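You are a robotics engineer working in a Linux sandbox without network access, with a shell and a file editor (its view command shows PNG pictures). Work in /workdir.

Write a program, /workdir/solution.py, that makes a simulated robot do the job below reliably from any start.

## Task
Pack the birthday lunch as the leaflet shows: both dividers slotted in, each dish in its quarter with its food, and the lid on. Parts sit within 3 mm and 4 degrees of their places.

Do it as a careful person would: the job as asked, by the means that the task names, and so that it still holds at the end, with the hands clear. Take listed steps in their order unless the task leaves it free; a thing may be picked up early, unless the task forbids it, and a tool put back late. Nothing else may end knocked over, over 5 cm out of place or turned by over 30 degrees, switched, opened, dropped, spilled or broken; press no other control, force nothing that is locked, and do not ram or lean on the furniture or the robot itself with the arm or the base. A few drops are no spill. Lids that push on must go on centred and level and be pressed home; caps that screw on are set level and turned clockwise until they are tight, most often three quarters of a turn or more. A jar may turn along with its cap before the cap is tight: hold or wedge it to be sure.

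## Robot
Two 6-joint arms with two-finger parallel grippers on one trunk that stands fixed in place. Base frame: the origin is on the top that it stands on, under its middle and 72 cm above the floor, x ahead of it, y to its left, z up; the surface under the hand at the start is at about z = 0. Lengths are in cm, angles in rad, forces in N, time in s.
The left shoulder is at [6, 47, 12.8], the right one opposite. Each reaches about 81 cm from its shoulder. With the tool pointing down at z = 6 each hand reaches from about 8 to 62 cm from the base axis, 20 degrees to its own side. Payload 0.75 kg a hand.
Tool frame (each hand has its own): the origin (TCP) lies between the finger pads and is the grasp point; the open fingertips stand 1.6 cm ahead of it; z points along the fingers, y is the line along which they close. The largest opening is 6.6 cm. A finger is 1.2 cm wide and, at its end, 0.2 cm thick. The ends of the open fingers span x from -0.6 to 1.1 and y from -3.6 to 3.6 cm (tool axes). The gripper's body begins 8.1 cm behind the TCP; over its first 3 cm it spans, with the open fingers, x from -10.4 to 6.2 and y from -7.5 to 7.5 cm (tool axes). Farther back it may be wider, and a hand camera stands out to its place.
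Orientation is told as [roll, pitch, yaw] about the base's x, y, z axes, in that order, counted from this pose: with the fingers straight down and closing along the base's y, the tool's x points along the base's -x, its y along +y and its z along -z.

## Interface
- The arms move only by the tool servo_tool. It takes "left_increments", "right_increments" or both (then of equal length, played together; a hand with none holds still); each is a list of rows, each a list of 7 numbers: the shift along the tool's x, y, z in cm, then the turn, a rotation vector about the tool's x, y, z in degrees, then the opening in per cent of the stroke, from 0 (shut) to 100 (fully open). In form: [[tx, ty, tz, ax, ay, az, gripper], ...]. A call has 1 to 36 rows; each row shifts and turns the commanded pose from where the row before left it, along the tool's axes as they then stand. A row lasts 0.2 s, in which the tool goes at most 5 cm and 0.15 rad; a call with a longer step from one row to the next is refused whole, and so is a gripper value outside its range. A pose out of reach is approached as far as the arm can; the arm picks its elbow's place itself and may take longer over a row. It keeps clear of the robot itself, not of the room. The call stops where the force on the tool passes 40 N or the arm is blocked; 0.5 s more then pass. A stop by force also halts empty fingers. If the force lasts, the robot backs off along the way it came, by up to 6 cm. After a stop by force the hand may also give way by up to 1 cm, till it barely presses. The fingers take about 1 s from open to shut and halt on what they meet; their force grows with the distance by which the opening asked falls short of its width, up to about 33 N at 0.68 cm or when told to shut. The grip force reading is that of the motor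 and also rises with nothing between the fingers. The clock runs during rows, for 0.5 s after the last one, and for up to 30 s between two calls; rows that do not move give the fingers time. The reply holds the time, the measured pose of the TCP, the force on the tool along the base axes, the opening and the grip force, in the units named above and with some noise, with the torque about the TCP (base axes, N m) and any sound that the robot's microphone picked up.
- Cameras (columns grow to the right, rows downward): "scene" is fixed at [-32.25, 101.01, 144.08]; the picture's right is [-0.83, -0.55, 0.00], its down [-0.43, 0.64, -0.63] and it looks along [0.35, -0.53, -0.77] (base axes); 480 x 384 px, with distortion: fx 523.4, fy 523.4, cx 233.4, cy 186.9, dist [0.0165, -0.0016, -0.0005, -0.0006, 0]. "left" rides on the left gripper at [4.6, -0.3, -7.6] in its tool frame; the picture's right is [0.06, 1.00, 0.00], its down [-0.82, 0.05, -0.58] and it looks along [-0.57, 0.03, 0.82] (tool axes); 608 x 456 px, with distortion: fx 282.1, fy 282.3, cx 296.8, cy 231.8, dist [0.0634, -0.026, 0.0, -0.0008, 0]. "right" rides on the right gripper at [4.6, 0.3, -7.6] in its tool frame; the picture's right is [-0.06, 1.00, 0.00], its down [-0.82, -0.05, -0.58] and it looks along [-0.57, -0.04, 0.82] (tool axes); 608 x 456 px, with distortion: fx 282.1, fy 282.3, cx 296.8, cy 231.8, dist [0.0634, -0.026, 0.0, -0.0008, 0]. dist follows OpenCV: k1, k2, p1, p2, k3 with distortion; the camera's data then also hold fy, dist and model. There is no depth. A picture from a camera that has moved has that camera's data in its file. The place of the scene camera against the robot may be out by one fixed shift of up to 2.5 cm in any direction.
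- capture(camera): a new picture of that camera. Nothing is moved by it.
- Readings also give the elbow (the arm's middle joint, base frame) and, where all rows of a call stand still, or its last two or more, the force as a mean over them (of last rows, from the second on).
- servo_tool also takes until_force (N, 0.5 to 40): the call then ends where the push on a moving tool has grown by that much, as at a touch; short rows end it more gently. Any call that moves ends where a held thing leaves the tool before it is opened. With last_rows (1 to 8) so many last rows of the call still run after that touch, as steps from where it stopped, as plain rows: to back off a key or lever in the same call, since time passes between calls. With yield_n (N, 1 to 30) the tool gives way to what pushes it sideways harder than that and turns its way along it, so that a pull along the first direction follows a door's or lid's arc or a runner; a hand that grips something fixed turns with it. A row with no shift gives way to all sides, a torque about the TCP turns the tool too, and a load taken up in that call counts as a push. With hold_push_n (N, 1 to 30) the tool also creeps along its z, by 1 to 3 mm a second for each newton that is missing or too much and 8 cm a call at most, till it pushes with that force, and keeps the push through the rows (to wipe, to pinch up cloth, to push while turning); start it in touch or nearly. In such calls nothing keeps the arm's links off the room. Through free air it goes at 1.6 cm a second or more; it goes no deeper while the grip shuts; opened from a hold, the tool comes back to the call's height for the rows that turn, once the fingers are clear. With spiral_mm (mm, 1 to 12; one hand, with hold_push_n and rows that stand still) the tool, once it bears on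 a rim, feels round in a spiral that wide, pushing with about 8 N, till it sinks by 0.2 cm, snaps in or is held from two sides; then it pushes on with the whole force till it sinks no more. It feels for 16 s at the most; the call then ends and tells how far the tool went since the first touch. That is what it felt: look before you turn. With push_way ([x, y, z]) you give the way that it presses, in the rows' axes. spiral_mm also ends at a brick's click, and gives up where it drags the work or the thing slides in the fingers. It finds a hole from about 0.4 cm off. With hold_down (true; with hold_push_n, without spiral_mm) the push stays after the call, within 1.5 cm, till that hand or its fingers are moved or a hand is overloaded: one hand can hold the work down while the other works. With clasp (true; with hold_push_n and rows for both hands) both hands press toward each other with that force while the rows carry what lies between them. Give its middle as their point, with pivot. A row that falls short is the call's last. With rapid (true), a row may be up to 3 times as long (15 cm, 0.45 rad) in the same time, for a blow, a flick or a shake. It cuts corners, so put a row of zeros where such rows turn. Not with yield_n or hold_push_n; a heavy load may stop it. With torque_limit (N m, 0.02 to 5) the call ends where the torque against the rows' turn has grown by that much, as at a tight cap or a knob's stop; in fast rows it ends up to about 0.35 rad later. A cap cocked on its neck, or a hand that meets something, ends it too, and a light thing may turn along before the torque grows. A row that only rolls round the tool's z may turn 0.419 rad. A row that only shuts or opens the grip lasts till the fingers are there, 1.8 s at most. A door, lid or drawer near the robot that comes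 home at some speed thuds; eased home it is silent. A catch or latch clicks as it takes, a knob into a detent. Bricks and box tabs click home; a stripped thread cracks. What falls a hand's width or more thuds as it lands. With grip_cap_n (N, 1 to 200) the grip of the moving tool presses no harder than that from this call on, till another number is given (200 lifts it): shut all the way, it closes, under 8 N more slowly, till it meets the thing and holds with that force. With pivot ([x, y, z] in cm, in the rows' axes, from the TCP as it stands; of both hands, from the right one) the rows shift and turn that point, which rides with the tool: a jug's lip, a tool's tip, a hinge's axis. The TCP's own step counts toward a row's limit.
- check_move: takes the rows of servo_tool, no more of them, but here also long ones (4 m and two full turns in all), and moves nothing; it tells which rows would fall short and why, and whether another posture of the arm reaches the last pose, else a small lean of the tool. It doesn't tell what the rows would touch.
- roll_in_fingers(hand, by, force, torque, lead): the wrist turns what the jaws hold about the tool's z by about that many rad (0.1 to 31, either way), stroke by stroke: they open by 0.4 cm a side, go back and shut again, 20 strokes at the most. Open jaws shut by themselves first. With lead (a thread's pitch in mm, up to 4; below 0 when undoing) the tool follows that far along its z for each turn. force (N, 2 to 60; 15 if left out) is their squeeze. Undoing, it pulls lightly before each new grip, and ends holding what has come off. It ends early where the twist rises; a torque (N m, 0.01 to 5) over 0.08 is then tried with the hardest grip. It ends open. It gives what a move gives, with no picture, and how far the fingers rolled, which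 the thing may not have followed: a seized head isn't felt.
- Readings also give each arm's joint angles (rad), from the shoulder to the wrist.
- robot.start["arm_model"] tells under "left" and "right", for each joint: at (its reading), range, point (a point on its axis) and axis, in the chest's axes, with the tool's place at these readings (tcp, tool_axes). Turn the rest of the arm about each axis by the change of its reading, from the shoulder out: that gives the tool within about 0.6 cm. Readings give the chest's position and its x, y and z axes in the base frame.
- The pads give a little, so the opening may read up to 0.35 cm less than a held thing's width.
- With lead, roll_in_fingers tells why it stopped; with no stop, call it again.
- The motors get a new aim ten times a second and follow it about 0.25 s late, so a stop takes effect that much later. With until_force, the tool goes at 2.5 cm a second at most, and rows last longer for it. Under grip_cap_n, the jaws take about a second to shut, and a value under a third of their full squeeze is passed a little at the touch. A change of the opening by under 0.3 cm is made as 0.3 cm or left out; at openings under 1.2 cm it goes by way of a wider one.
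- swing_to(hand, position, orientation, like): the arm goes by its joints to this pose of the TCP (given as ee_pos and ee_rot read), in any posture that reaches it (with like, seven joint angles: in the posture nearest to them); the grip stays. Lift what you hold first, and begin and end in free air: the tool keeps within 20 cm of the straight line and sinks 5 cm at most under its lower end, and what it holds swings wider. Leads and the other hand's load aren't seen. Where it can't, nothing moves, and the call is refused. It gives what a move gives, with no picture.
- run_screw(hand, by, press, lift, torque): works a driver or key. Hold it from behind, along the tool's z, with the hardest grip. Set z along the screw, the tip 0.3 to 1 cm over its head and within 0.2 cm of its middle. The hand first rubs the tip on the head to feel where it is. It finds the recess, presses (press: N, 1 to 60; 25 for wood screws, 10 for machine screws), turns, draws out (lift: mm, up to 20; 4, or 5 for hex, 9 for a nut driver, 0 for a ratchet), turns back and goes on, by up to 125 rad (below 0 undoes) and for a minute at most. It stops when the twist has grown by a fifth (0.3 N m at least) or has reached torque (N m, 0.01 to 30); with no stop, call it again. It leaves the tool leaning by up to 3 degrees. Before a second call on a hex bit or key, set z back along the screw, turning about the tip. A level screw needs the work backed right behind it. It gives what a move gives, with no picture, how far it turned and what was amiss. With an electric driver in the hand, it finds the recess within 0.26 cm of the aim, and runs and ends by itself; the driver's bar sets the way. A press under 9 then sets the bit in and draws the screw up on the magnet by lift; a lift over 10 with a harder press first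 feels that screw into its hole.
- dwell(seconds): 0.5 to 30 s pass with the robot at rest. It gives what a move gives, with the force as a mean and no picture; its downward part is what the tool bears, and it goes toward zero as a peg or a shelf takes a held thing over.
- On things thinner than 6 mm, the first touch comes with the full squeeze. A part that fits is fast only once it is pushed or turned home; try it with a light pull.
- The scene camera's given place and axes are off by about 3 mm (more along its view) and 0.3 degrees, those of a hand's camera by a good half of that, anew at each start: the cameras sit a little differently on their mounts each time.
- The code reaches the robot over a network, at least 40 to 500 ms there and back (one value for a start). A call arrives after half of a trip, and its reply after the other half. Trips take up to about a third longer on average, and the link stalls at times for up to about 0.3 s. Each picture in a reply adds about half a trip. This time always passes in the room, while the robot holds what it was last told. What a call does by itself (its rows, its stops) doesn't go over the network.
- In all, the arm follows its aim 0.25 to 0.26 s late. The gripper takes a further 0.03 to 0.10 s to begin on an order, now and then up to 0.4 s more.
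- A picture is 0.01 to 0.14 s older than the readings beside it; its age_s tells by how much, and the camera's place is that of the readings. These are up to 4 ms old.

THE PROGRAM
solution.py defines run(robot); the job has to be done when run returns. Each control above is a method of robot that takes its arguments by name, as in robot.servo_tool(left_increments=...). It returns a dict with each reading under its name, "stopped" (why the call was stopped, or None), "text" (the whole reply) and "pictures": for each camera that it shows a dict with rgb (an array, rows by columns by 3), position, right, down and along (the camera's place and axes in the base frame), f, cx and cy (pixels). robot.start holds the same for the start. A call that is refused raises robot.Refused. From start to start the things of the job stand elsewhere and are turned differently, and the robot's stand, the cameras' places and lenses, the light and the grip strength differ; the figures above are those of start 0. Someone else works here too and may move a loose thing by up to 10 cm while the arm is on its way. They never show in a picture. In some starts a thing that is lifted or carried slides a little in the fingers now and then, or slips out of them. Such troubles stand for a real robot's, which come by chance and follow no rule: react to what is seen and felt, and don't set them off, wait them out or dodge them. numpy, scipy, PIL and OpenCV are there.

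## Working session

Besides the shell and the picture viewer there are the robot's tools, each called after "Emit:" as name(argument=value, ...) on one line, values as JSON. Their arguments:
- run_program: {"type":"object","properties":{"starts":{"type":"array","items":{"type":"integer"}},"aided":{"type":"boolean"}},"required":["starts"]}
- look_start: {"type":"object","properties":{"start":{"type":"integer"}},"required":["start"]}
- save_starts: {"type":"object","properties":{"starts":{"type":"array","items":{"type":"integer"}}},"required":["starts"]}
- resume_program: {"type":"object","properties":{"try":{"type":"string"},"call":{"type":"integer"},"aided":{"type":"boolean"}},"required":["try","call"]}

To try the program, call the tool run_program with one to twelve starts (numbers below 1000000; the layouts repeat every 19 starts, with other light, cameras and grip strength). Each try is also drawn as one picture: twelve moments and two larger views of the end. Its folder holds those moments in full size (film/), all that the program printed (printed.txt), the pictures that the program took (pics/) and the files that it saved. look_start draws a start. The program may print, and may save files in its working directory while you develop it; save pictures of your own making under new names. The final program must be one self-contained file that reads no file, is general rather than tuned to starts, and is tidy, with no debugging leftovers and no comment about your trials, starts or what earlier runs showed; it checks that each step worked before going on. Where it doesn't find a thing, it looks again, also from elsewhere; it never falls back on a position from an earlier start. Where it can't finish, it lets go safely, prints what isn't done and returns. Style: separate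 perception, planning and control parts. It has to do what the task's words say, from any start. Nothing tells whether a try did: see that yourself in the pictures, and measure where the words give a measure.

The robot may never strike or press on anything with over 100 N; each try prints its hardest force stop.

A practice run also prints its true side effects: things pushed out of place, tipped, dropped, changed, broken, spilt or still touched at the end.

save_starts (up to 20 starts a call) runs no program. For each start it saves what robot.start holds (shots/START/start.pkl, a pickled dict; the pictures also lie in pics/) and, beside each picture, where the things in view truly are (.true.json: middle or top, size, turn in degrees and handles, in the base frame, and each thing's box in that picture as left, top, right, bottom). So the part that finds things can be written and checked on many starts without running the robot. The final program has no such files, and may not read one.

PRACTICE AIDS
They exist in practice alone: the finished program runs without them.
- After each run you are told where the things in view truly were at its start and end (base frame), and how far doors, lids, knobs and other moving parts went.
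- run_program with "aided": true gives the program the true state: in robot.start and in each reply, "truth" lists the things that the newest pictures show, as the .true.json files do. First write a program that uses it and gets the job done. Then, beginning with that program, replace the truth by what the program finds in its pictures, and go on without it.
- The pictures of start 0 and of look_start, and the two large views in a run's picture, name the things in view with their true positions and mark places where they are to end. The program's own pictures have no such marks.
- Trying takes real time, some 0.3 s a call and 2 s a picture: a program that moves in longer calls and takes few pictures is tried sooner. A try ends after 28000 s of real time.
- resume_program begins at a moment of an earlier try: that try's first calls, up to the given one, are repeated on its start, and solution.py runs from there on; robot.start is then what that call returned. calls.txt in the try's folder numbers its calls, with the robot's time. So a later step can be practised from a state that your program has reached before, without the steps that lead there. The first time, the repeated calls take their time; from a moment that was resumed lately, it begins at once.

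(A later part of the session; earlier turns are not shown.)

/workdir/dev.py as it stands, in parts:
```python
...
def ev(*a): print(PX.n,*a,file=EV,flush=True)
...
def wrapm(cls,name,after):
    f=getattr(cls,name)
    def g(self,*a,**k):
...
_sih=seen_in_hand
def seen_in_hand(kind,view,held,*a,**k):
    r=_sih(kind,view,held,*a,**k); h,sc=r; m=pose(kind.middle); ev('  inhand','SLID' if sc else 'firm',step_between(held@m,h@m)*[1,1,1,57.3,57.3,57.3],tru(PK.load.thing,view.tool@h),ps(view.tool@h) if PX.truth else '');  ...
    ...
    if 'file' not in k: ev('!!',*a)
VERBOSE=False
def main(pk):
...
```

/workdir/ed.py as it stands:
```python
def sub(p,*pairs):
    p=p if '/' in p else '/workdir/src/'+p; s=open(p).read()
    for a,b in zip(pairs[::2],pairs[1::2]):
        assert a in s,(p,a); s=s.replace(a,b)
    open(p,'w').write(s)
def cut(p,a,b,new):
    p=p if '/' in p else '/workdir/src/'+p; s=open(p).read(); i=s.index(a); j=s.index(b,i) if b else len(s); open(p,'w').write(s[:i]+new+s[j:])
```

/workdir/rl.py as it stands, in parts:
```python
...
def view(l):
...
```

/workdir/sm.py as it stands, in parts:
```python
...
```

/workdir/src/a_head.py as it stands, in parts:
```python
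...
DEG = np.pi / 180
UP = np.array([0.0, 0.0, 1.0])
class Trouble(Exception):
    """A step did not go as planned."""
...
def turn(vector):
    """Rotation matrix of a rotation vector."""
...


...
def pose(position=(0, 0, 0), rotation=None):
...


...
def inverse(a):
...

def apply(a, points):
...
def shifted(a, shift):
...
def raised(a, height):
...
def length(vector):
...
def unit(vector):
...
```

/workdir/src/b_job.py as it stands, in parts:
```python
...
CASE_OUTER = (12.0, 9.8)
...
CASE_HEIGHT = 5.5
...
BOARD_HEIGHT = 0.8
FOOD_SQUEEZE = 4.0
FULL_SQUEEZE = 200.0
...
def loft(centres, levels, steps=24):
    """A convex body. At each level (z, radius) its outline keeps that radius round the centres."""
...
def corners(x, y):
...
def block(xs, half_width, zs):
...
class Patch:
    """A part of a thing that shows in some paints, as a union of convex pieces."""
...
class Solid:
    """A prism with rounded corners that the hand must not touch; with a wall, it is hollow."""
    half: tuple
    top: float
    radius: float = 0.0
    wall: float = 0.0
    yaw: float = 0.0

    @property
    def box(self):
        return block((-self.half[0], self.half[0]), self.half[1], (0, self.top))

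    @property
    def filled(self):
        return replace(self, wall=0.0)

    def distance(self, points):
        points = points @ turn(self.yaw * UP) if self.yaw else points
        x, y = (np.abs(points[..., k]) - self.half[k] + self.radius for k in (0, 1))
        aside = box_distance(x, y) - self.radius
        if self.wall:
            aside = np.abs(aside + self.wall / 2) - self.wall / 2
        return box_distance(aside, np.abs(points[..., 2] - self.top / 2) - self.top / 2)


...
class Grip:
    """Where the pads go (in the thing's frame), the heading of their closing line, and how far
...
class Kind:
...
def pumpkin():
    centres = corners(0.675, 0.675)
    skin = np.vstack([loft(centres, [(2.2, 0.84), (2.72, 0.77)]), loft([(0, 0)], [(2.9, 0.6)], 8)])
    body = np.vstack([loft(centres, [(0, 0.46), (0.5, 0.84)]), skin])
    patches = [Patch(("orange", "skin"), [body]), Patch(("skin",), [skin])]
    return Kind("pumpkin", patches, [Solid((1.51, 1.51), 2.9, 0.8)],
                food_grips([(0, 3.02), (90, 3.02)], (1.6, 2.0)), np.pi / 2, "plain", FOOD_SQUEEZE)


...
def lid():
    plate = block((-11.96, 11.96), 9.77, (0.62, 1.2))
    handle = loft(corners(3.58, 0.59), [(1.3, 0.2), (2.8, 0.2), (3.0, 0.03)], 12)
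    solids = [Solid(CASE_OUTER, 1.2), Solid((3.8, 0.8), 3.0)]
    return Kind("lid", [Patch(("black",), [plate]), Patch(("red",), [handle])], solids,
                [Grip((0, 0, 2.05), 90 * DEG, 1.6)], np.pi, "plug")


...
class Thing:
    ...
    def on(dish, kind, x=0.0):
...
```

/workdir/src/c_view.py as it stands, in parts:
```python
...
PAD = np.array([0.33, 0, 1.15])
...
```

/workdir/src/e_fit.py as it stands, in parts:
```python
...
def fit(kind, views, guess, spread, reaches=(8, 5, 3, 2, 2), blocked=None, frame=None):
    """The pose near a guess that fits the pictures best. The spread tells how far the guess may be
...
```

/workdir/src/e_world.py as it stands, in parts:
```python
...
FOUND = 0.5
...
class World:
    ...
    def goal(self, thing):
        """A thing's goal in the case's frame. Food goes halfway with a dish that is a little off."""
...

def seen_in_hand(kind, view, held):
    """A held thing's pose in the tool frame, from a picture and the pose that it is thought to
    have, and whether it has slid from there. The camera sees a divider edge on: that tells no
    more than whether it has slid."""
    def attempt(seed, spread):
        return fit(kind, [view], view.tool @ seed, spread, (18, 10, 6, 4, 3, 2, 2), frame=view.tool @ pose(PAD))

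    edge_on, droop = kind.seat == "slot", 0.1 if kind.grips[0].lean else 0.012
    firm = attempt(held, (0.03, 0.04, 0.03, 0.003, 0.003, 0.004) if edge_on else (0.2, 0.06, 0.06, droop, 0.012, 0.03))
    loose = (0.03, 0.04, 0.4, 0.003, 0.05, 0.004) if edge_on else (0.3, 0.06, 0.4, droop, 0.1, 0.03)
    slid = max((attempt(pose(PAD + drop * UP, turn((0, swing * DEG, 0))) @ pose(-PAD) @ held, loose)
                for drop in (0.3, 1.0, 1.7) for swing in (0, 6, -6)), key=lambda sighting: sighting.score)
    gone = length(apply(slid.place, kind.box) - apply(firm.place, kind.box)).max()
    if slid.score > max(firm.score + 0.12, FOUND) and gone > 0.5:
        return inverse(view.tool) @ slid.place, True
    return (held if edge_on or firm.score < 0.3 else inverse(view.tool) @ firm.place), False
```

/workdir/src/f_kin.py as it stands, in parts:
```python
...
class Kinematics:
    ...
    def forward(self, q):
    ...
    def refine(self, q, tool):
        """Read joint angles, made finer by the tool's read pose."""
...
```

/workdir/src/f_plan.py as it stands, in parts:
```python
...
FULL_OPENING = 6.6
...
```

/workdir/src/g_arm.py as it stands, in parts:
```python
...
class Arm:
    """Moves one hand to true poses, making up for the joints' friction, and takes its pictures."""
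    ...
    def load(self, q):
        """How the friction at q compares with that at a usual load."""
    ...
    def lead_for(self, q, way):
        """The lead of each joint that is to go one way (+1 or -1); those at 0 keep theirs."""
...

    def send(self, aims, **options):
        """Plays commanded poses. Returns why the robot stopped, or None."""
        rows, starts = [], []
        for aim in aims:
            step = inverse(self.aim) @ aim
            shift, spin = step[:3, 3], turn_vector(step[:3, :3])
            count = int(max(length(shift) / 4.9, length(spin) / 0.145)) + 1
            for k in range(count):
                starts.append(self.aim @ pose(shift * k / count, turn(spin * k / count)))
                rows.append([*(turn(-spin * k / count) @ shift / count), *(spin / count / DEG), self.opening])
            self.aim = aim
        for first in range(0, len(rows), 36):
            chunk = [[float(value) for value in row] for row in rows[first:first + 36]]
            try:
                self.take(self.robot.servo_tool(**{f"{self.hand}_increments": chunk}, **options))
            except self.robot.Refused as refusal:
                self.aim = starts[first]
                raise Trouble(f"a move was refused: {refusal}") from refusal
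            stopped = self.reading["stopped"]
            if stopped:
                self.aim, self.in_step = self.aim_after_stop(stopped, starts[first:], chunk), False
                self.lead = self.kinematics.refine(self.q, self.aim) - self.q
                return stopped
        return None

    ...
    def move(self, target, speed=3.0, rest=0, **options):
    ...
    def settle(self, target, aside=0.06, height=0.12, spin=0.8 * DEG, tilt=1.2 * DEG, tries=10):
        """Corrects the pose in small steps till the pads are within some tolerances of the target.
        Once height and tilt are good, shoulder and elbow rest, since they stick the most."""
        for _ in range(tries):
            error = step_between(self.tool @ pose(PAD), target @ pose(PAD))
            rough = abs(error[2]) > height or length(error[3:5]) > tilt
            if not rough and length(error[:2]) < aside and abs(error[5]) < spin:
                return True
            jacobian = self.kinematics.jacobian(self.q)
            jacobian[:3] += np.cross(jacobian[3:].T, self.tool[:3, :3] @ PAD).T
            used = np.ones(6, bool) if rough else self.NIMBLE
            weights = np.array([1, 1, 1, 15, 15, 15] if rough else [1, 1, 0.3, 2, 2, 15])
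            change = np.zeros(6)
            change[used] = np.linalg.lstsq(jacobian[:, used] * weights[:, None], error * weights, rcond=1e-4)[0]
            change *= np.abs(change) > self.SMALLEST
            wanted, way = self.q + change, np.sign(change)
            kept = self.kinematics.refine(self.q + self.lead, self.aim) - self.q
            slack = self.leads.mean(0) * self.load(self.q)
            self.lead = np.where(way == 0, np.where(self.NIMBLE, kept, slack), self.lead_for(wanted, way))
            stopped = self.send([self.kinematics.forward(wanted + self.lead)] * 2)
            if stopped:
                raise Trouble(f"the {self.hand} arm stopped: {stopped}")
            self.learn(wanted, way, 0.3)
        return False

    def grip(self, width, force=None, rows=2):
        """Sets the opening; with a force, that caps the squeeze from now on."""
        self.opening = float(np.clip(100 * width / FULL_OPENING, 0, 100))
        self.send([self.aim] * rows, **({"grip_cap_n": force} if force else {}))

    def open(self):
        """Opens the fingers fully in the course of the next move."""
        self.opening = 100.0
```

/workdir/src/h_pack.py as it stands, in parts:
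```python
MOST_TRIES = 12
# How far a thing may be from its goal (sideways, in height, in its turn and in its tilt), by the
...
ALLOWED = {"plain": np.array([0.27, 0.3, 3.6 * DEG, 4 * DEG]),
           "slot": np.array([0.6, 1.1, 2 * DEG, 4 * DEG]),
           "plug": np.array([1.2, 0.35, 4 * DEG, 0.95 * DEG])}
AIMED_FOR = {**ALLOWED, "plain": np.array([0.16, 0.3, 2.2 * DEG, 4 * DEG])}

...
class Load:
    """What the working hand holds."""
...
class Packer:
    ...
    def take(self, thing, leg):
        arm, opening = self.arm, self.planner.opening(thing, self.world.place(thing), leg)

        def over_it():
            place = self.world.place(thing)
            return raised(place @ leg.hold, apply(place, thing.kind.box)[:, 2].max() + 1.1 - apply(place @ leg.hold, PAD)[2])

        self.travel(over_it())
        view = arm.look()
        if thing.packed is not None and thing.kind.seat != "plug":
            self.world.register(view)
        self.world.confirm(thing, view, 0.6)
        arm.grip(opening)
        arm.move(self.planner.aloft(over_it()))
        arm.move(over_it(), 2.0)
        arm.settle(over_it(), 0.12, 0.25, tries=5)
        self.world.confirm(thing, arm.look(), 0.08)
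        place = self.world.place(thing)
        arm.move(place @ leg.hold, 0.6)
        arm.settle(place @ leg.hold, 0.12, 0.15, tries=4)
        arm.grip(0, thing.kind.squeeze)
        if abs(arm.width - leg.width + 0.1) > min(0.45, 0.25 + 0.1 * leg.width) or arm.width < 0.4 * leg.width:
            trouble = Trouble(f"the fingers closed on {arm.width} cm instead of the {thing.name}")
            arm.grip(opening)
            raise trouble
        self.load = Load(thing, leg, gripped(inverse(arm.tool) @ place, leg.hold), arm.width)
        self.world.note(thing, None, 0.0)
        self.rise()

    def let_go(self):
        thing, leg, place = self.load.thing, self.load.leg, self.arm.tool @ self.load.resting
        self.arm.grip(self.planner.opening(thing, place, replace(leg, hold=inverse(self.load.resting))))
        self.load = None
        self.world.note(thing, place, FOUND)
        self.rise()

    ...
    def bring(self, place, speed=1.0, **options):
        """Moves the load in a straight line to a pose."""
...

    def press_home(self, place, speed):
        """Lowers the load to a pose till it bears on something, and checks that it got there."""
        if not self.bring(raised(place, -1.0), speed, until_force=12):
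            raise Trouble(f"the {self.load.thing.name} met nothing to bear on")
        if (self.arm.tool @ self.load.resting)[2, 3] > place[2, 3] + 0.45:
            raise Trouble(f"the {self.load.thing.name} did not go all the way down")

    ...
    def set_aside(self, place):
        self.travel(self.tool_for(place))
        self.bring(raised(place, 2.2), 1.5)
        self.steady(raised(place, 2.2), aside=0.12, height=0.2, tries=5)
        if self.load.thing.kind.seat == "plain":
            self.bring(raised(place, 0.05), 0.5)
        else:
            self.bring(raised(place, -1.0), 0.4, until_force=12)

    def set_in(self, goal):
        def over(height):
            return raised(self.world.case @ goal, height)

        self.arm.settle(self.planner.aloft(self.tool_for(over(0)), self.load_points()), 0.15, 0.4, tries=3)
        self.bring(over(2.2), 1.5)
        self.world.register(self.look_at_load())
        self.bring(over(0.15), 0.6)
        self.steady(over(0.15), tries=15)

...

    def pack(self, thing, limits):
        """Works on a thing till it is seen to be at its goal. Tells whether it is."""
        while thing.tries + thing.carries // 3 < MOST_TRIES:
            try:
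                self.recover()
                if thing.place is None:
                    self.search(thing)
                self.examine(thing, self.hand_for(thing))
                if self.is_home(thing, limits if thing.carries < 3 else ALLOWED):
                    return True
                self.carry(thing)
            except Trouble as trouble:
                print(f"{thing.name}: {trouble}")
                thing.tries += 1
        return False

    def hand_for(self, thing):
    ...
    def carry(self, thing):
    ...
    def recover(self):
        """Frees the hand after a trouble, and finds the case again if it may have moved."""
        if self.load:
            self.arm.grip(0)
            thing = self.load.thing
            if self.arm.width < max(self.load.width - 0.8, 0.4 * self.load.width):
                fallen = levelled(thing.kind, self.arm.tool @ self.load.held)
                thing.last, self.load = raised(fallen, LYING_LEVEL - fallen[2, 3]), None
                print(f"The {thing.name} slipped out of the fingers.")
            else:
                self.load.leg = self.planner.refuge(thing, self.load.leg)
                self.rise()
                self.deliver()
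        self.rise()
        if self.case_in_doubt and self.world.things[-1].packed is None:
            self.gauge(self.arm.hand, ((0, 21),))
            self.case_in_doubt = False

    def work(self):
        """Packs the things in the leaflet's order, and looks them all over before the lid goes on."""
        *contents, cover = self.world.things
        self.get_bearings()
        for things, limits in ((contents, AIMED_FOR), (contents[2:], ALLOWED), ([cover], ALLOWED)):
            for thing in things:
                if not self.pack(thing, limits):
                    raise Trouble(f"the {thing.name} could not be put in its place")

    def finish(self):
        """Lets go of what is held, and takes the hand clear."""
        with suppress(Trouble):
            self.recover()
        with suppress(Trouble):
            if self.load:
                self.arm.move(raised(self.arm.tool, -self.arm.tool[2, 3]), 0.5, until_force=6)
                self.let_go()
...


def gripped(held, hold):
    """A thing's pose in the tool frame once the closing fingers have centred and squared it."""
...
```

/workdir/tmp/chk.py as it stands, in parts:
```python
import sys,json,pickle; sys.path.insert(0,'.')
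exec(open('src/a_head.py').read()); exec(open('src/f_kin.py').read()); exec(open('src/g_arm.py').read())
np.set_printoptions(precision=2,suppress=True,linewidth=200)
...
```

View /workdir/tmp/m.png

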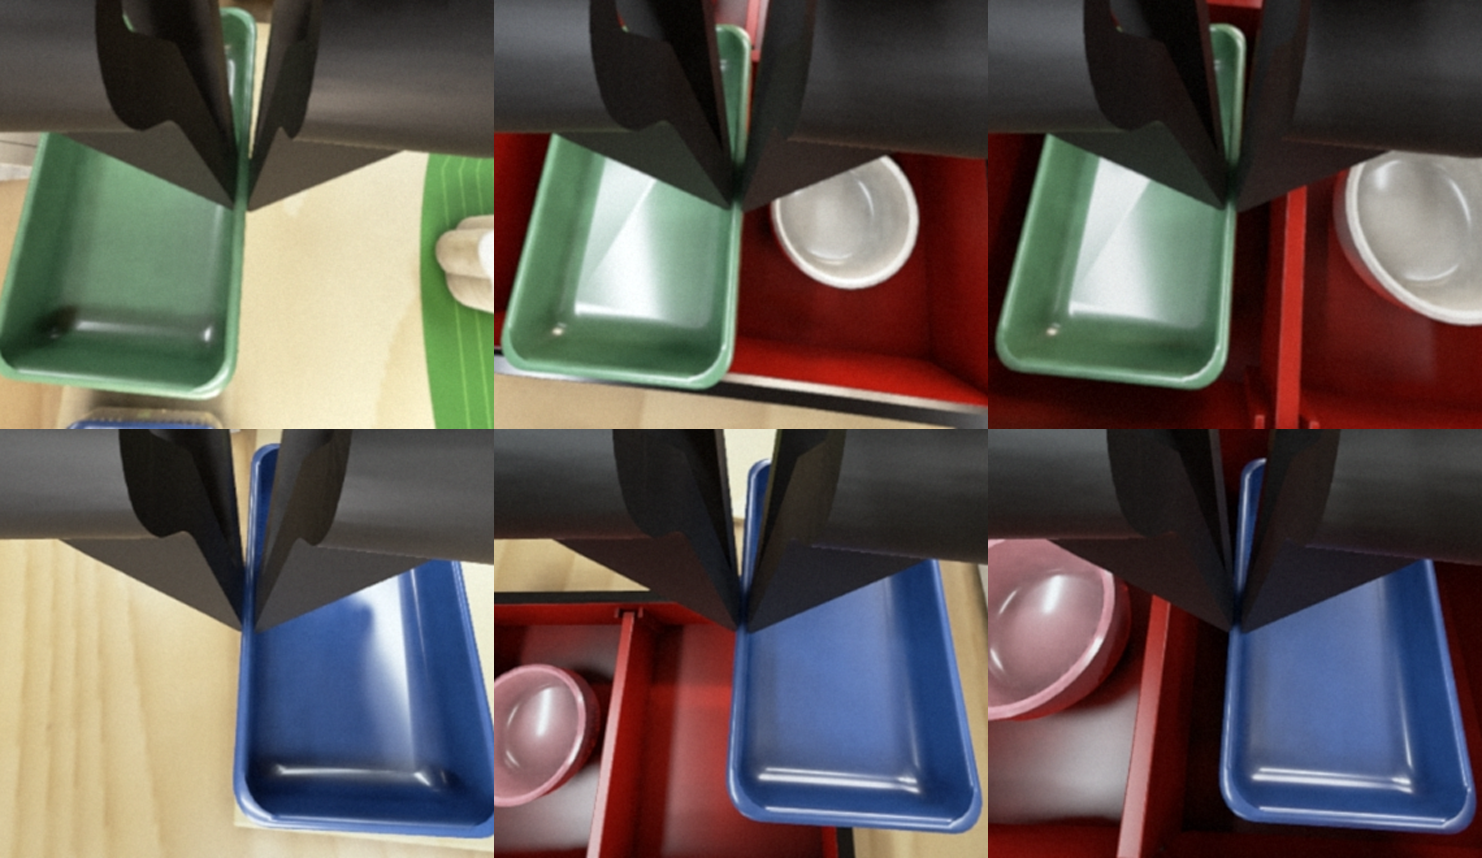

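```bash
cd /workdir && cat > tmp/e.py <<'EOF'
from ed import *
cut('e_world.py','def seen_in_hand',None,'''def seen_in_hand(kind, view, held):
    """A held thing's pose in the tool frame, from a picture and the pose that it is thought to
    have, and whether it has slid from there. A divider shows edge on, and the lid merges with the
    case: of these the picture tells no more than whether they have slid."""
    def attempt(seed, spread):
        return fit(kind, [view], view.tool @ seed, spread, (18, 10, 6, 4, 3, 2, 2), frame=view.tool @ pose(PAD))

    along = 0.03 if kind.seat == "slot" else 0.16
    aside, roll, spin = (0.06, 0.1, 0.03) if kind.hangs_by_wall else (0.04, 0.004, 0.012)
    firm = attempt(held, (along, aside, 0.05, roll, 0.006, spin))
    slid = max((attempt(pose(PAD + drop * UP, turn((0, swing * DEG, 0))) @ pose(-PAD) @ held,
                        (2 * along, aside, 0.4, roll, 0.05, spin))
                for drop in (0.3, 1.0, 1.7) for swing in (0, 6, -6)), key=lambda sighting: sighting.score)
    gone = length(apply(slid.place, kind.box) - apply(firm.place, kind.box)).max()
    plainly = slid.score > max(firm.score + 0.25, FOUND) or slid.score > max(firm.score + 0.04, 0.85)
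    if plainly and gone > (0.1 if kind.seat == "plain" else 0.5):
        return inverse(view.tool) @ slid.place, True
    return (inverse(view.tool) @ firm.place if kind.seat == "plain" and firm.score > 0.4 else held), False


''')
sub('b_job.py',"""    @property
    def box(self):
        return self.solids[0].box
""","""    @property
    def hangs_by_wall(self):
        \"\"\"Whether it is held by one sloping wall, so that it hangs askew.\"\"\"
        return bool(self.grips[0].lean)

    @property
    def box(self):
        return self.solids[0].box
""","(1.6, 2.0)), np.pi / 2","(1.7, 2.1)), np.pi / 2",
"""    handle = loft(corners(3.58, 0.59), [(1.3, 0.2), (2.8, 0.2), (3.0, 0.03)], 12)
    solids = [Solid(CASE_OUTER, 1.2), Solid((3.8, 0.8), 3.0)]
    return Kind("lid", [Patch(("black",), [plate]), Patch(("red",), [handle])], solids,
                [Grip((0, 0, 2.05), 90 * DEG, 1.6)], np.pi, "plug")
""","""    with_case = block((-11.96, 11.96), 9.77, (0.6 - CASE_HEIGHT, 1.2))
    handle = Patch(("red",), [loft(corners(3.77, 0.59), [(1.3, 0.2), (2.8, 0.2), (3.0, 0.03)], 12)])
    solids = [Solid(CASE_OUTER, 1.2), Solid((4.0, 0.8), 3.0)]
    kind = Kind("lid", [Patch(("black",), [plate]), handle], solids, [Grip((0, 0, 2.05), 90 * DEG, 1.6)], np.pi, "plug")
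    return replace(kind, in_case=replace(kind, patches=[Patch(("black",), [with_case]), handle]))
""","FOOD_SQUEEZE = 4.0","LIGHT_SQUEEZE = 4.0","FOOD_SQUEEZE","LIGHT_SQUEEZE")
sub('g_arm.py','''    def send(self, aims, **options):
        """Plays commanded poses. Returns why the robot stopped, or None."""
''','''    def resting_lead(self):
        """The leads at which shoulder and elbow stop creeping, and the other joints stay as they are."""
        kept = self.kinematics.refine(self.q + self.lead, self.aim) - self.q
        return np.where(self.NIMBLE, kept, self.leads.mean(0) * self.load(self.q))

    def send(self, aims, then_open=None, **options):
        """Plays commanded poses, and then perhaps a new opening. Returns why the robot stopped, or None."""
''',"""            self.aim = aim
        for first""","""            self.aim = aim
        if then_open is not None:
            self.opening = then_open
            rows, starts = rows + [[0] * 6 + [then_open]] * 2, starts + [self.aim] * 2
        for first""",
"""            kept = self.kinematics.refine(self.q + self.lead, self.aim) - self.q
            slack = self.leads.mean(0) * self.load(self.q)
            self.lead = np.where(way == 0, np.where(self.NIMBLE, kept, slack), self.lead_for(wanted, way))
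""","""            self.lead = np.where(way == 0, self.resting_lead(), self.lead_for(wanted, way))
""")
cut('g_arm.py','    def grip(self','    def open(self','''    def grip(self, width, force=None):
        """Lets the arm rest and sets the opening; a force caps the squeeze from now on."""
        self.lead = self.resting_lead()
        self.send([self.kinematics.forward(self.q + self.lead)], np.clip(100 * width / FULL_OPENING, 0, 100),
                  **({"grip_cap_n": force} if force else {}))

''')
sub('h_pack.py',"MOST_TRIES = 12","MOST_TRIES = 16",
'''"plug": np.array([1.2, 0.35, 4 * DEG, 0.95 * DEG])}
AIMED_FOR = {**ALLOWED, "plain": np.array([0.16, 0.3, 2.2 * DEG, 4 * DEG])}''',
'''"plug": np.array([1.2, 0.28, 4 * DEG, 2 * DEG])}
AIMED_FOR = {"plain": np.array([0.16, 0.3, 2.2 * DEG, 4 * DEG]),
             "slot": ALLOWED["slot"],
             "plug": np.array([1.2, 0.28, 4 * DEG, 1 * DEG])}''',
"""            place = self.world.place(thing)
            return raised(place @ leg.hold, apply(place, thing.kind.box)[:, 2].max() + 1.1 - apply(place @ leg.hold, PAD)[2])
""","""            place = self.world.place(thing)
            tool = place @ leg.hold
            way_out = unit(UP - tool[2, 1] * tool[:3, 1])
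            return shifted(tool, way_out * (np.max((apply(place, thing.kind.box) - apply(tool, PAD)) @ way_out) + 1.1))
""",
"""        arm.grip(0, thing.kind.squeeze)
""","""        before = arm.tool
        arm.grip(0, thing.kind.squeeze)
""",
"""        self.load = Load(thing, leg, gripped(inverse(arm.tool) @ place, leg.hold), arm.width)
""","""        at_touch = min(before, arm.tool, key=lambda tool: tool[2, 3])
        self.load = Load(thing, leg, gripped(inverse(at_touch) @ place, leg.hold), arm.width)
""",
"""        thing, leg, place = self.load.thing, self.load.leg, self.arm.tool @ self.load.resting
        self.arm.grip(self.planner.opening(thing, place, replace(leg, hold=inverse(self.load.resting))))
        self.load = None
""","""        \"\"\"Opens the fingers and takes them away. If a dish is in their way, they open a little higher up.\"\"\"
        thing, leg, place = self.load.thing, self.load.leg, self.arm.tool @ self.load.resting
        opening = self.planner.opening(thing, place, replace(leg, hold=inverse(self.load.resting)))
        self.arm.grip(opening)
        for _ in range(3):
            if thing.kind.is_food and self.arm.width < opening - 0.12:
                self.arm.grip(0)
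                self.arm.move(raised(self.arm.tool, 0.35), 0.5)
                self.arm.grip(opening)
        self.load = None
""",
"""    def press_home(self""","""    def lower(self, place, speed):
        \"\"\"Lowers the load onto something. A dish that hangs askew is held lightly, so that it can come level.\"\"\"
        self.bring(place, speed, **({"grip_cap_n": LIGHT_SQUEEZE} if self.load.thing.kind.hangs_by_wall else {}))

    def press_home(self""",
"self.bring(raised(place, 0.05), 0.5)","self.lower(raised(place, 0.05), 0.5)",
"self.bring(over(0.15), 0.6)","self.lower(over(0.15), 0.6)",
"        while thing.tries + thing.carries // 3 < MOST_TRIES:\n","        for _ in range(MOST_TRIES):\n",
"            self.arm.grip(0)\n            thing = self.load.thing\n","            thing = self.load.thing\n            self.arm.grip(0, thing.kind.squeeze)\n")
cut('h_pack.py','    def pack(self','            try:','''    def pack(self, thing, limits):
        """Works on a thing till it is seen to be at its goal."""
        for _ in range(MOST_TRIES):
''')
sub('h_pack.py',"""                    return True
                self.carry(thing)""","""                    return
                self.carry(thing)""","""                thing.tries += 1
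        return False
""","""                thing.tries += 1
        raise Trouble(f"the {thing.name} could not be put in its place")
""")
cut('h_pack.py',"        for things, limits in","    def finish",'''        for thing in contents:
            self.pack(thing, AIMED_FOR)
        for _ in range(4):
            carries = [thing.carries for thing in contents]
            for thing in contents[2:]:
                self.pack(thing, ALLOWED)
            if carries == [thing.carries for thing in contents]:
                break
        self.pack(cover, AIMED_FOR)

''')
sub('/workdir/dev.py',"VERBOSE=False","wrapm(Packer,'let_go',lambda s,r:ev('  leads',s.arm.hand[0],*np.round((s.arm.leads-Arm.LEADS)*1e3).astype(int)))\nVERBOSE=False")
EOF
./py tmp/e.py && ./build.sh dev.py && ./py -c "import solution" && rm -f events.txt
```

```text
(no output)
```

Emit:
run_program(starts=[5,9,10,11,12,13], aided=true)

```text
start 5: the program ran to its end; ended at 1385 s after 998 calls; force stops 1, the hardest at 40 N; side effects: none; picture: runs/023_start5/film.png
truly, at the start (base frame, cm): lacquer lunch case middle [28.0, -5.0, 2.8], turned -90.0 degrees; long divider middle [28.3, -24.8, 2.8], turned 1.0 degrees; short divider middle [28.3, -29.2, 2.8], turned 1.0 degrees; blue oblong dish middle [44.2, 30.3, 1.8], turned -102.0 degrees; green oblong dish middle [41.6, 18.1, 1.8], turned -102.0 degrees; white round dish middle [35.4, 28.1, 2.2], turned -102.0 degrees; pink round dish middle [32.8, 15.8, 2.2], turned -102.0 degrees; grilled salmon piece middle [25.3, 39.0, 1.8], turned -178.0 degrees; omelette slice middle [16.4, 36.3, 1.2], turned 128.0 degrees; omelette slice middle [15.3, 19.2, 1.2], turned -83.0 degrees; simmered pumpkin piece middle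 [32.0, 36.5, 2.3], turned -102.0 degrees; moulded rice middle [28.5, 22.6, 2.4], turned -102.0 degrees; lacquer lid middle [30.5, -43.5, 1.5], turned 0.0 degrees; cypress serving board middle [33.0, 24.5, 0.4], turned -102.0 degrees; birthday lunch leaflet middle [55.9, -5.3, 13.3], turned -91.0 degrees; divider stand middle [28.3, -27.0, 1.0], turned 1.0 degrees
truly, at the end (base frame, cm): lacquer lunch case middle [28.1, -5.5, 2.8], turned -89.0 degrees; simmered pumpkin piece middle [32.9, -11.0, 2.5], turned 91.0 degrees; lacquer lid middle [28.1, -5.5, 6.4], turned 91.0 degrees; divider stand middle [28.3, -27.0, 1.0], turned 0.0 degrees; cypress serving board middle [33.0, 24.5, 0.4], turned -102.0 degrees
short divider: the short divider did not go all the way down
green dish: the fingers closed on 0.0 cm instead of the green dish
lid: the lid did not go all the way down
lid: the right arm stopped: stopped in row 5 (right hand): the held thing left the tool; the commanded pose is now the measured one
The lid slipped out of the fingers.
lid: the lid has slid in the fingers
packed
calls 998 t 1385.2

start 9: the program ran to its end; ended at 1162 s after 699 calls; force stops 0; side effects: none; picture: runs/023_start9/film.png
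truly, at the start (base frame, cm): lacquer lunch case middle [28.0, -5.0, 2.8], turned -90.0 degrees; long divider middle [29.0, -25.2, 2.8], turned -6.0 degrees; short divider middle [28.6, -29.6, 2.8], turned -6.0 degrees; blue oblong dish middle [44.2, 30.3, 1.8], turned -102.0 degrees; green oblong dish middle [41.6, 18.1, 1.8], turned -102.0 degrees; white round dish middle [32.4, 25.6, 2.2], turned -42.0 degrees; pink round dish middle [32.8, 15.8, 2.2], turned -102.0 degrees; grilled salmon piece middle [25.5, 34.8, 1.8], turned -102.0 degrees; omelette slice middle [16.4, 33.1, 1.2], turned -36.0 degrees; omelette slice middle [12.7, 18.0, 1.2], turned -108.0 degrees; simmered pumpkin piece middle [35.4, 40.4, 1.8], turned 44.0 degrees; moulded rice middle [25.1, 28.3, 2.4], turned 0.0 degrees; lacquer lid middle [30.5, -43.5, 1.5], turned 0.0 degrees; cypress serving board middle [33.0, 24.5, 0.4], turned -102.0 degrees; divider stand middle [28.8, -27.4, 1.0], turned -6.0 degrees; birthday lunch leaflet middle [55.5, -5.0, 13.3], turned -90.0 degrees
truly, at the end (base frame, cm): lacquer lunch case middle [18.3, -7.5, 2.8], turned -90.0 degrees; long divider middle [18.3, -7.5, 2.6], turned 90.0 degrees; short divider middle [18.3, -7.5, 2.6], turned 180.0 degrees; blue oblong dish middle [23.0, -1.7, 1.6], turned -91.0 degrees; green oblong dish middle [13.5, -13.4, 1.6], turned 90.0 degrees; white round dish middle [22.9, -13.2, 2.0], turned 47.0 degrees; pink round dish middle [13.5, -1.6, 2.0], turned 174.0 degrees; grilled salmon piece middle [22.9, -1.7, 2.0], turned -89.0 degrees; omelette slice middle [13.7, -11.4, 2.2], turned -90.0 degrees; omelette slice middle [13.5, -15.3, 2.2], turned -91.0 degrees; simmered pumpkin piece middle [23.0, -13.4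, 2.5], turned 0.0 degrees; moulded rice middle [13.5, -1.7, 2.6], turned -91.0 degrees; lacquer lid middle [18.2, -7.5, 6.4], turned 90.0 degrees; divider stand middle [28.8, -27.4, 1.0], turned -6.0 degrees; cypress serving board middle [33.0, 24.5, 0.4], turned -102.0 degrees
pumpkin: the pumpkin is no longer where it was
packed
calls 699 t 1161.6

start 10: the program ran to its end; ended at 1133 s after 605 calls; force stops 0; side effects: none; picture: runs/023_start10/film.png
truly, at the start (base frame, cm): lacquer lunch case middle [27.3, -7.3, 2.8], turned -91.0 degrees; long divider middle [29.1, -25.6, 2.8], turned 0.0 degrees; short divider middle [29.1, -30.0, 2.8], turned 0.0 degrees; blue oblong dish middle [44.5, 30.5, 1.8], turned -102.0 degrees; green oblong dish middle [42.0, 18.2, 1.8], turned -102.0 degrees; white round dish middle [35.8, 28.2, 2.2], turned -102.0 degrees; pink round dish middle [33.3, 15.9, 2.2], turned -102.0 degrees; grilled salmon piece middle [25.8, 34.8, 1.8], turned -102.0 degrees; omelette slice middle [22.5, 37.3, 2.0], turned -82.0 degrees; omelette slice middle [15.2, 23.6, 1.2], turned 66.0 degrees; simmered pumpkin piece middle [36.1, 40.2, 1.9], turned -129.0 degrees; moulded rice middle [29.0, 22.6, 2.4], turned -102.0 degrees; lacquer lid middle [30.5, -43.5, 1.5], turned 0.0 degrees; birthday lunch leaflet middle [57.2, -9.5, 13.3], turned -86.0 degrees; cypress serving board middle [33.4, 24.6, 0.4], turned -102.0 degrees; divider stand middle [29.1, -27.8, 1.0], turned 0.0 degrees
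truly, at the end (base frame, cm): lacquer lunch case middle [27.2, -7.6, 2.8], turned -91.0 degrees; simmered pumpkin piece middle [31.8, -13.6, 2.5], turned 90.0 degrees; lacquer lid middle [27.2, -7.6, 6.4], turned 89.0 degrees; divider stand middle [29.1, -27.9, 1.0], turned 0.0 degrees; cypress serving board middle [33.4, 24.6, 0.4], turned -102.0 degrees
packed
calls 605 t 1133.2

start 11: the program ran to its end; ended at 1680 s after 933 calls; force stops 0; side effects: none; picture: runs/023_start11/film.png
truly, at the start (base frame, cm): lacquer lunch case middle [27.5, 4.3, 2.8], turned -91.0 degrees; long divider middle [29.5, -15.0, 2.8], turned 0.0 degrees; short divider middle [29.5, -19.4, 2.8], turned 0.0 degrees; blue oblong dish middle [44.2, 40.3, 1.8], turned -102.0 degrees; green oblong dish middle [41.6, 28.1, 1.8], turned -102.0 degrees; white round dish middle [35.4, 38.1, 2.2], turned -102.0 degrees; pink round dish middle [32.8, 25.8, 2.2], turned -102.0 degrees; grilled salmon piece middle [25.5, 44.8, 1.8], turned -102.0 degrees; omelette slice middle [23.6, 36.0, 2.0], turned -102.0 degrees; omelette slice middle [14.6, 31.7, 1.2], turned -119.0 degrees; simmered pumpkin piece middle [32.0, 46.5, 2.3], turned -102.0 degrees; moulded rice middle [28.5, 32.6, 2.4], turned -102.0 degrees; lacquer lid middle [30.5, -33.5, 1.5], turned 0.0 degrees; birthday lunch leaflet middle [56.4, 3.5, 13.3], turned -91.0 degrees; divider stand middle [29.5, -17.2, 1.0], turned 0.0 degrees; cypress serving board middle [33.0, 34.5, 0.4], turned -102.0 degrees
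truly, at the end (base frame, cm): lacquer lunch case middle [27.6, 4.4, 2.8], turned -91.0 degrees; long divider middle [27.7, 4.4, 2.6], turned 89.0 degrees; short divider middle [27.6, 4.3, 2.6], turned 179.0 degrees; blue oblong dish middle [32.6, 9.9, 1.6], turned 89.0 degrees; green oblong dish middle [22.7, -1.4, 1.6], turned -91.0 degrees; white round dish middle [32.2, -1.5, 2.0], turned 139.0 degrees; pink round dish middle [23.0, 10.2, 2.0], turned 167.0 degrees; grilled salmon piece middle [32.6, 10.0, 2.0], turned -90.0 degrees; omelette slice middle [22.8, 0.5, 2.2], turned -91.0 degrees; omelette slice middle [22.7, -3.4, 2.2], turned -91.0 degrees; simmered pumpkin piece middle [32.2, -1.4, 2.5], turned -91.0 degrees; moulded rice middle [22.9, 10.2, 2.6], turned 53.0 degrees; lacquer lid middle [27.6, 4.3, 6.4], turned 89.0 degrees; cypress serving board middle [33.0, 34.5, 0.4], turned -102.0 degrees; divider stand middle [29.5, -17.3, 1.0], turned 0.0 degrees
long divider: the long divider has slid in the fingers
white dish: the white dish is no longer where it was
white dish: the white dish lies elsewhere than it was seen
pumpkin: the fingers closed on 3.78 cm instead of the pumpkin
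pumpkin: the fingers closed on 3.78 cm instead of the pumpkin
pumpkin: the fingers closed on 3.78 cm instead of the pumpkin
packed
calls 933 t 1679.8

start 12: the program ran to its end; ended at 1253 s after 770 calls; force stops 0; side effects: none; picture: runs/023_start12/film.png
truly, at the start (base frame, cm): lacquer lunch case middle [28.0, -5.0, 2.8], turned -90.0 degrees; long divider middle [28.7, -24.9, 2.8], turned 5.0 degrees; short divider middle [29.1, -29.3, 2.8], turned 5.0 degrees; blue oblong dish middle [44.2, 30.3, 1.8], turned -102.0 degrees; green oblong dish middle [41.6, 18.1, 1.8], turned -102.0 degrees; white round dish middle [35.4, 28.1, 2.2], turned -102.0 degrees; pink round dish middle [32.8, 15.8, 2.2], turned -102.0 degrees; grilled salmon piece middle [27.8, 36.9, 1.8], turned 59.0 degrees; omelette slice middle [18.5, 36.8, 1.2], turned -13.0 degrees; omelette slice middle [9.6, 20.9, 1.2], turned 151.0 degrees; simmered pumpkin piece middle [33.0, 40.7, 1.9], turned 47.0 degrees; moulded rice middle [25.7, 28.5, 2.4], turned 41.0 degrees; lacquer lid middle [30.5, -43.5, 1.5], turned 0.0 degrees; cypress serving board middle [33.0, 24.5, 0.4], turned -102.0 degrees; birthday lunch leaflet middle [57.3, -6.7, 13.3], turned -92.0 degrees; divider stand middle [28.9, -27.1, 1.0], turned 5.0 degrees
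truly, at the end (base frame, cm): lacquer lunch case middle [29.3, -5.9, 2.8], turned -92.0 degrees; long divider middle [29.2, -5.9, 2.6], turned -92.0 degrees; short divider middle [29.2, -5.9, 2.6], turned -2.0 degrees; blue oblong dish middle [34.1, -0.3, 1.6], turned 87.0 degrees; green oblong dish middle [24.3, -11.6, 1.6], turned -91.0 degrees; white round dish middle [33.8, -12.0, 2.0], turned 162.0 degrees; pink round dish middle [24.5, 0.1, 2.0], turned 161.0 degrees; grilled salmon piece middle [34.1, -0.3, 2.0], turned -91.0 degrees; omelette slice middle [24.4, -9.5, 2.2], turned -93.0 degrees; omelette slice middle [24.2, -13.6, 2.2], turned -92.0 degrees; simmered pumpkin piece middle [33.7, -11.9, 2.5], turned 88.0 degrees; moulded rice middle [24.6, 0.3, 2.6], turned 52.0 degrees; lacquer lid middle [29.2, -5.9, 6.4], turned 88.0 degrees; divider stand middle [28.9, -27.1, 1.0], turned 5.0 degrees; cypress serving board middle [33.0, 24.5, 0.4], turned -102.0 degrees
pumpkin: the pumpkin is not where it was seen
lid: the lid has slid in the fingers
packed
calls 770 t 1253.0

start 13: the program ran to its end; ended at 1369 s after 851 calls; force stops 0; side effects: none; picture: runs/023_start13/film.png
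truly, at the start (base frame, cm): lacquer lunch case middle [26.8, -18.6, 2.8], turned -87.0 degrees; long divider middle [29.3, -35.4, 2.8], turned -3.0 degrees; short divider middle [29.1, -39.8, 2.8], turned -3.0 degrees; blue oblong dish middle [44.2, 20.3, 1.8], turned -102.0 degrees; green oblong dish middle [41.6, 8.1, 1.8], turned -102.0 degrees; white round dish middle [35.4, 18.1, 2.2], turned -102.0 degrees; pink round dish middle [32.8, 5.8, 2.2], turned -102.0 degrees; grilled salmon piece middle [27.4, 26.9, 1.8], turned -105.0 degrees; omelette slice middle [23.6, 16.0, 2.0], turned -102.0 degrees; omelette slice middle [11.5, 14.1, 1.2], turned 131.0 degrees; simmered pumpkin piece middle [35.5, 30.7, 1.5], turned 67.0 degrees; moulded rice middle [28.5, 12.6, 2.4], turned -102.0 degrees; lacquer lid middle [30.5, -53.5, 1.5], turned 0.0 degrees; cypress serving board middle [33.0, 14.5, 0.4], turned -102.0 degrees; divider stand middle [29.2, -37.6, 1.0], turned -3.0 degrees; birthday lunch leaflet middle [57.0, -15.4, 13.3], turned -88.0 degrees
truly, at the end (base frame, cm): lacquer lunch case middle [27.3, -18.8, 2.8], turned -86.0 degrees; simmered pumpkin piece middle [32.3, -24.1, 2.5], turned -85.0 degrees; lacquer lid middle [27.3, -18.8, 6.4], turned -86.0 degrees; divider stand middle [29.2, -37.7, 1.0], turned -2.0 degrees; cypress serving board middle [33.0, 14.5, 0.4], turned -102.0 degrees; birthday lunch leaflet middle [57.0, -15.4, 13.3], turned -88.0 degrees
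long divider: the long divider did not go all the way down
packed
calls 851 t 1368.4
```

```bash
cd /workdir && ls && wc -l src/*.py && ./py sm.py 023
```

```text
build.sh
crops.py
dev.py
dev_common.py
devlib.py
dz.py
e1.py
e2.py
e3.py
e4.py
e5.py
e6.py
ed.py
errm.py
fingfit.py
fitshape.py
fric.py
full.py
held.py
ih.py
kin_dev.py
leaf.py
mont.py
moves.py
ov.py
pics
pnp.py
py
rect.py
rl.py
runs
shapes0.py
shots
sm.py
solution.py
sr.py
src
start0
t_cal.py
t_cross.py
t_in.py
t_marks.py
t_plan.py
t_spot.py
tmp
tri.py
x1.py
x2.py
x3.py
  107 src/a_head.py
  269 src/b_job.py
  192 src/c_view.py
  127 src/d_calib.py
  153 src/e_fit.py
  257 src/e_world.py
  107 src/f_kin.py
  201 src/f_plan.py
  200 src/g_arm.py
  417 src/h_pack.py
 2030 total
023_start10  |36 long R(14) |68 short R(11) |121 pink Lx(17)L(14) |181 white lR(3) |234 green L~(11) |264 blue L(13) |299 omele lR(15)lR~(12) |397 salmo L~(6) |426 rice Lx(34)R(8) |490 pumpk lR(10) |539 pink (21) |543 white (5) |548 green (14) |552 blue (13) |556 omele (12)(14) |564 salmo (6) |568 rice (2) |572 pumpk (10) |577 lid R(5)
023_start11  |36 long R~!L(15) |101 short R(9) |136 pink L(10) |167 white !!Lx(25)Rx(30)R(21) |272 green L~x(20)R~x(27)R(6) |374 blue Lx(23)Lx(20)L(22) |469 omele L~(11)L(13) |543 salmo L(9) |575 rice L(7) |606 pumpk L~x(126,3.4)!x(95,6.9)!x(82,7.9)!x(63,8.7)Rx(14,2.2)R(22) |780 pink (11) |784 white (5) |788 green (10) |792 blue (21) |796 omele (3)(9) |805 salmo (12) |809 rice (9) |813 pumpk x(35)Rx(30,2.9)R(8) |865 pink (10) |869 white (3) |873 green (10) |877 blue (23) |881 omele (5)(10) |890 salmo (11) |894 rice (9) |898 pumpk (7) |902 lid R(13)
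   51 !! long divider: the long divider has slid in the fingers
   169 !! white dish: the white dish is no longer where it was
   173 !! white dish: the white dish lies elsewhere than it was seen
   672 !! pumpkin: the fingers closed on 3.78 cm instead of the pumpkin
   686 !! pumpkin: the fingers closed on 3.78 cm instead of the pumpkin
   704 !! pumpkin: the fingers closed on 3.78 cm instead of the pumpkin
023_start12  |36 long R(8) |70 short R(5) |107 pink Lx(33)L(9) |178 white lR(11) |238 green L(11) |278 blue L(15) |313 omele L~x(18)R(4)L(9) |418 salmo L(14) |460 rice L(15) |495 pumpk L!(9) |568 pink (23) |573 white x(45)R(11) |616 green (9) |620 blue (4) |624 omele (1)(7) |632 salmo (11) |636 rice (16) |640 pumpk x(33,15.6)R(9) |668 pink (23) |672 white (9) |676 green (7) |681 blue (4) |685 omele (4)(5) |693 salmo (11) |697 rice (16) |701 pumpk (10) |705 lid R~!R(1)
   557 !! pumpkin: the pumpkin is not where it was seen
   723 !! lid: the lid has slid in the fingers
023_start13  |35 long R!R(12) |150 short R(6) |187 pink Rx(17)R(5) |244 white lR(8) |306 green lR~x(21)R(4) |400 blue lR~(16) |461 omele lR(11)Rx(16)R(4) |573 salmo L(10) |625 rice Lx(36)R(4) |692 pumpk lR(16,1.7) |749 pink (7) |754 white (8) |758 green (3) |762 blue (17) |766 omele (10)(2) |775 salmo (14) |779 rice (2) |783 pumpk (12) |787 lid Rx(26)R(34)
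   102 !! long divider: the long divider did not go all the way down
023_start5  |36 long R(20) |69 short R!R(18) |148 pink L(2) |179 white lR(14) |228 green Lx(19,2.5)R(11,2.1) |297 blue L(16) |340 omele lR(9)L~x(86,1.6)Rx(19)R~(1) |509 salmo L~x(12)L(10) |576 rice L(13) |607 pumpk lRx(23)R(13) |688 pink (3) |692 white (17) |696 green x(64)!x(66)R~(4) |764 blue (16) |770 omele x(18,5.4)R(7)x(54,3.5)R(10) |824 salmo (12) |828 rice (13) |832 pumpk (10) |836 pink (4) |841 white (16) |845 green (6) |849 blue (20) |853 omele (8)(9) |861 salmo (10) |865 rice (13) |869 pumpk (11) |874 lid R!!!R~!R(10)
   95 !! short divider: the short divider did not go all the way down
   711 !! green dish: the fingers closed on 0.0 cm instead of the green dish
   894 !! lid: the lid did not go all the way down
   928 !! lid: the right arm stopped: stopped in row 5 (right hand): the held thing left the tool; the commanded pose is now the measured one
   929 !! The lid slipped out of the fingers.
   952 !! lid: the lid has slid in the fingers
023_start9  |36 long R(13) |71 short R(11) |107 pink L(11) |143 white L(9) |178 green L~x(21)R(7) |262 blue Lx(20)R(9) |345 omele Lx(26)R(8)lR~(12) |479 salmo L(11) |514 rice L(13) |544 pumpk !Lx(23)R(10) |630 pink (10) |635 white (18) |639 green (14) |643 blue (5) |647 omele (5)(12) |655 salmo (12) |659 rice (11) |663 pumpk (14) |667 lid R(10)
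   552 !! pumpkin: the pumpkin is no longer where it was
```

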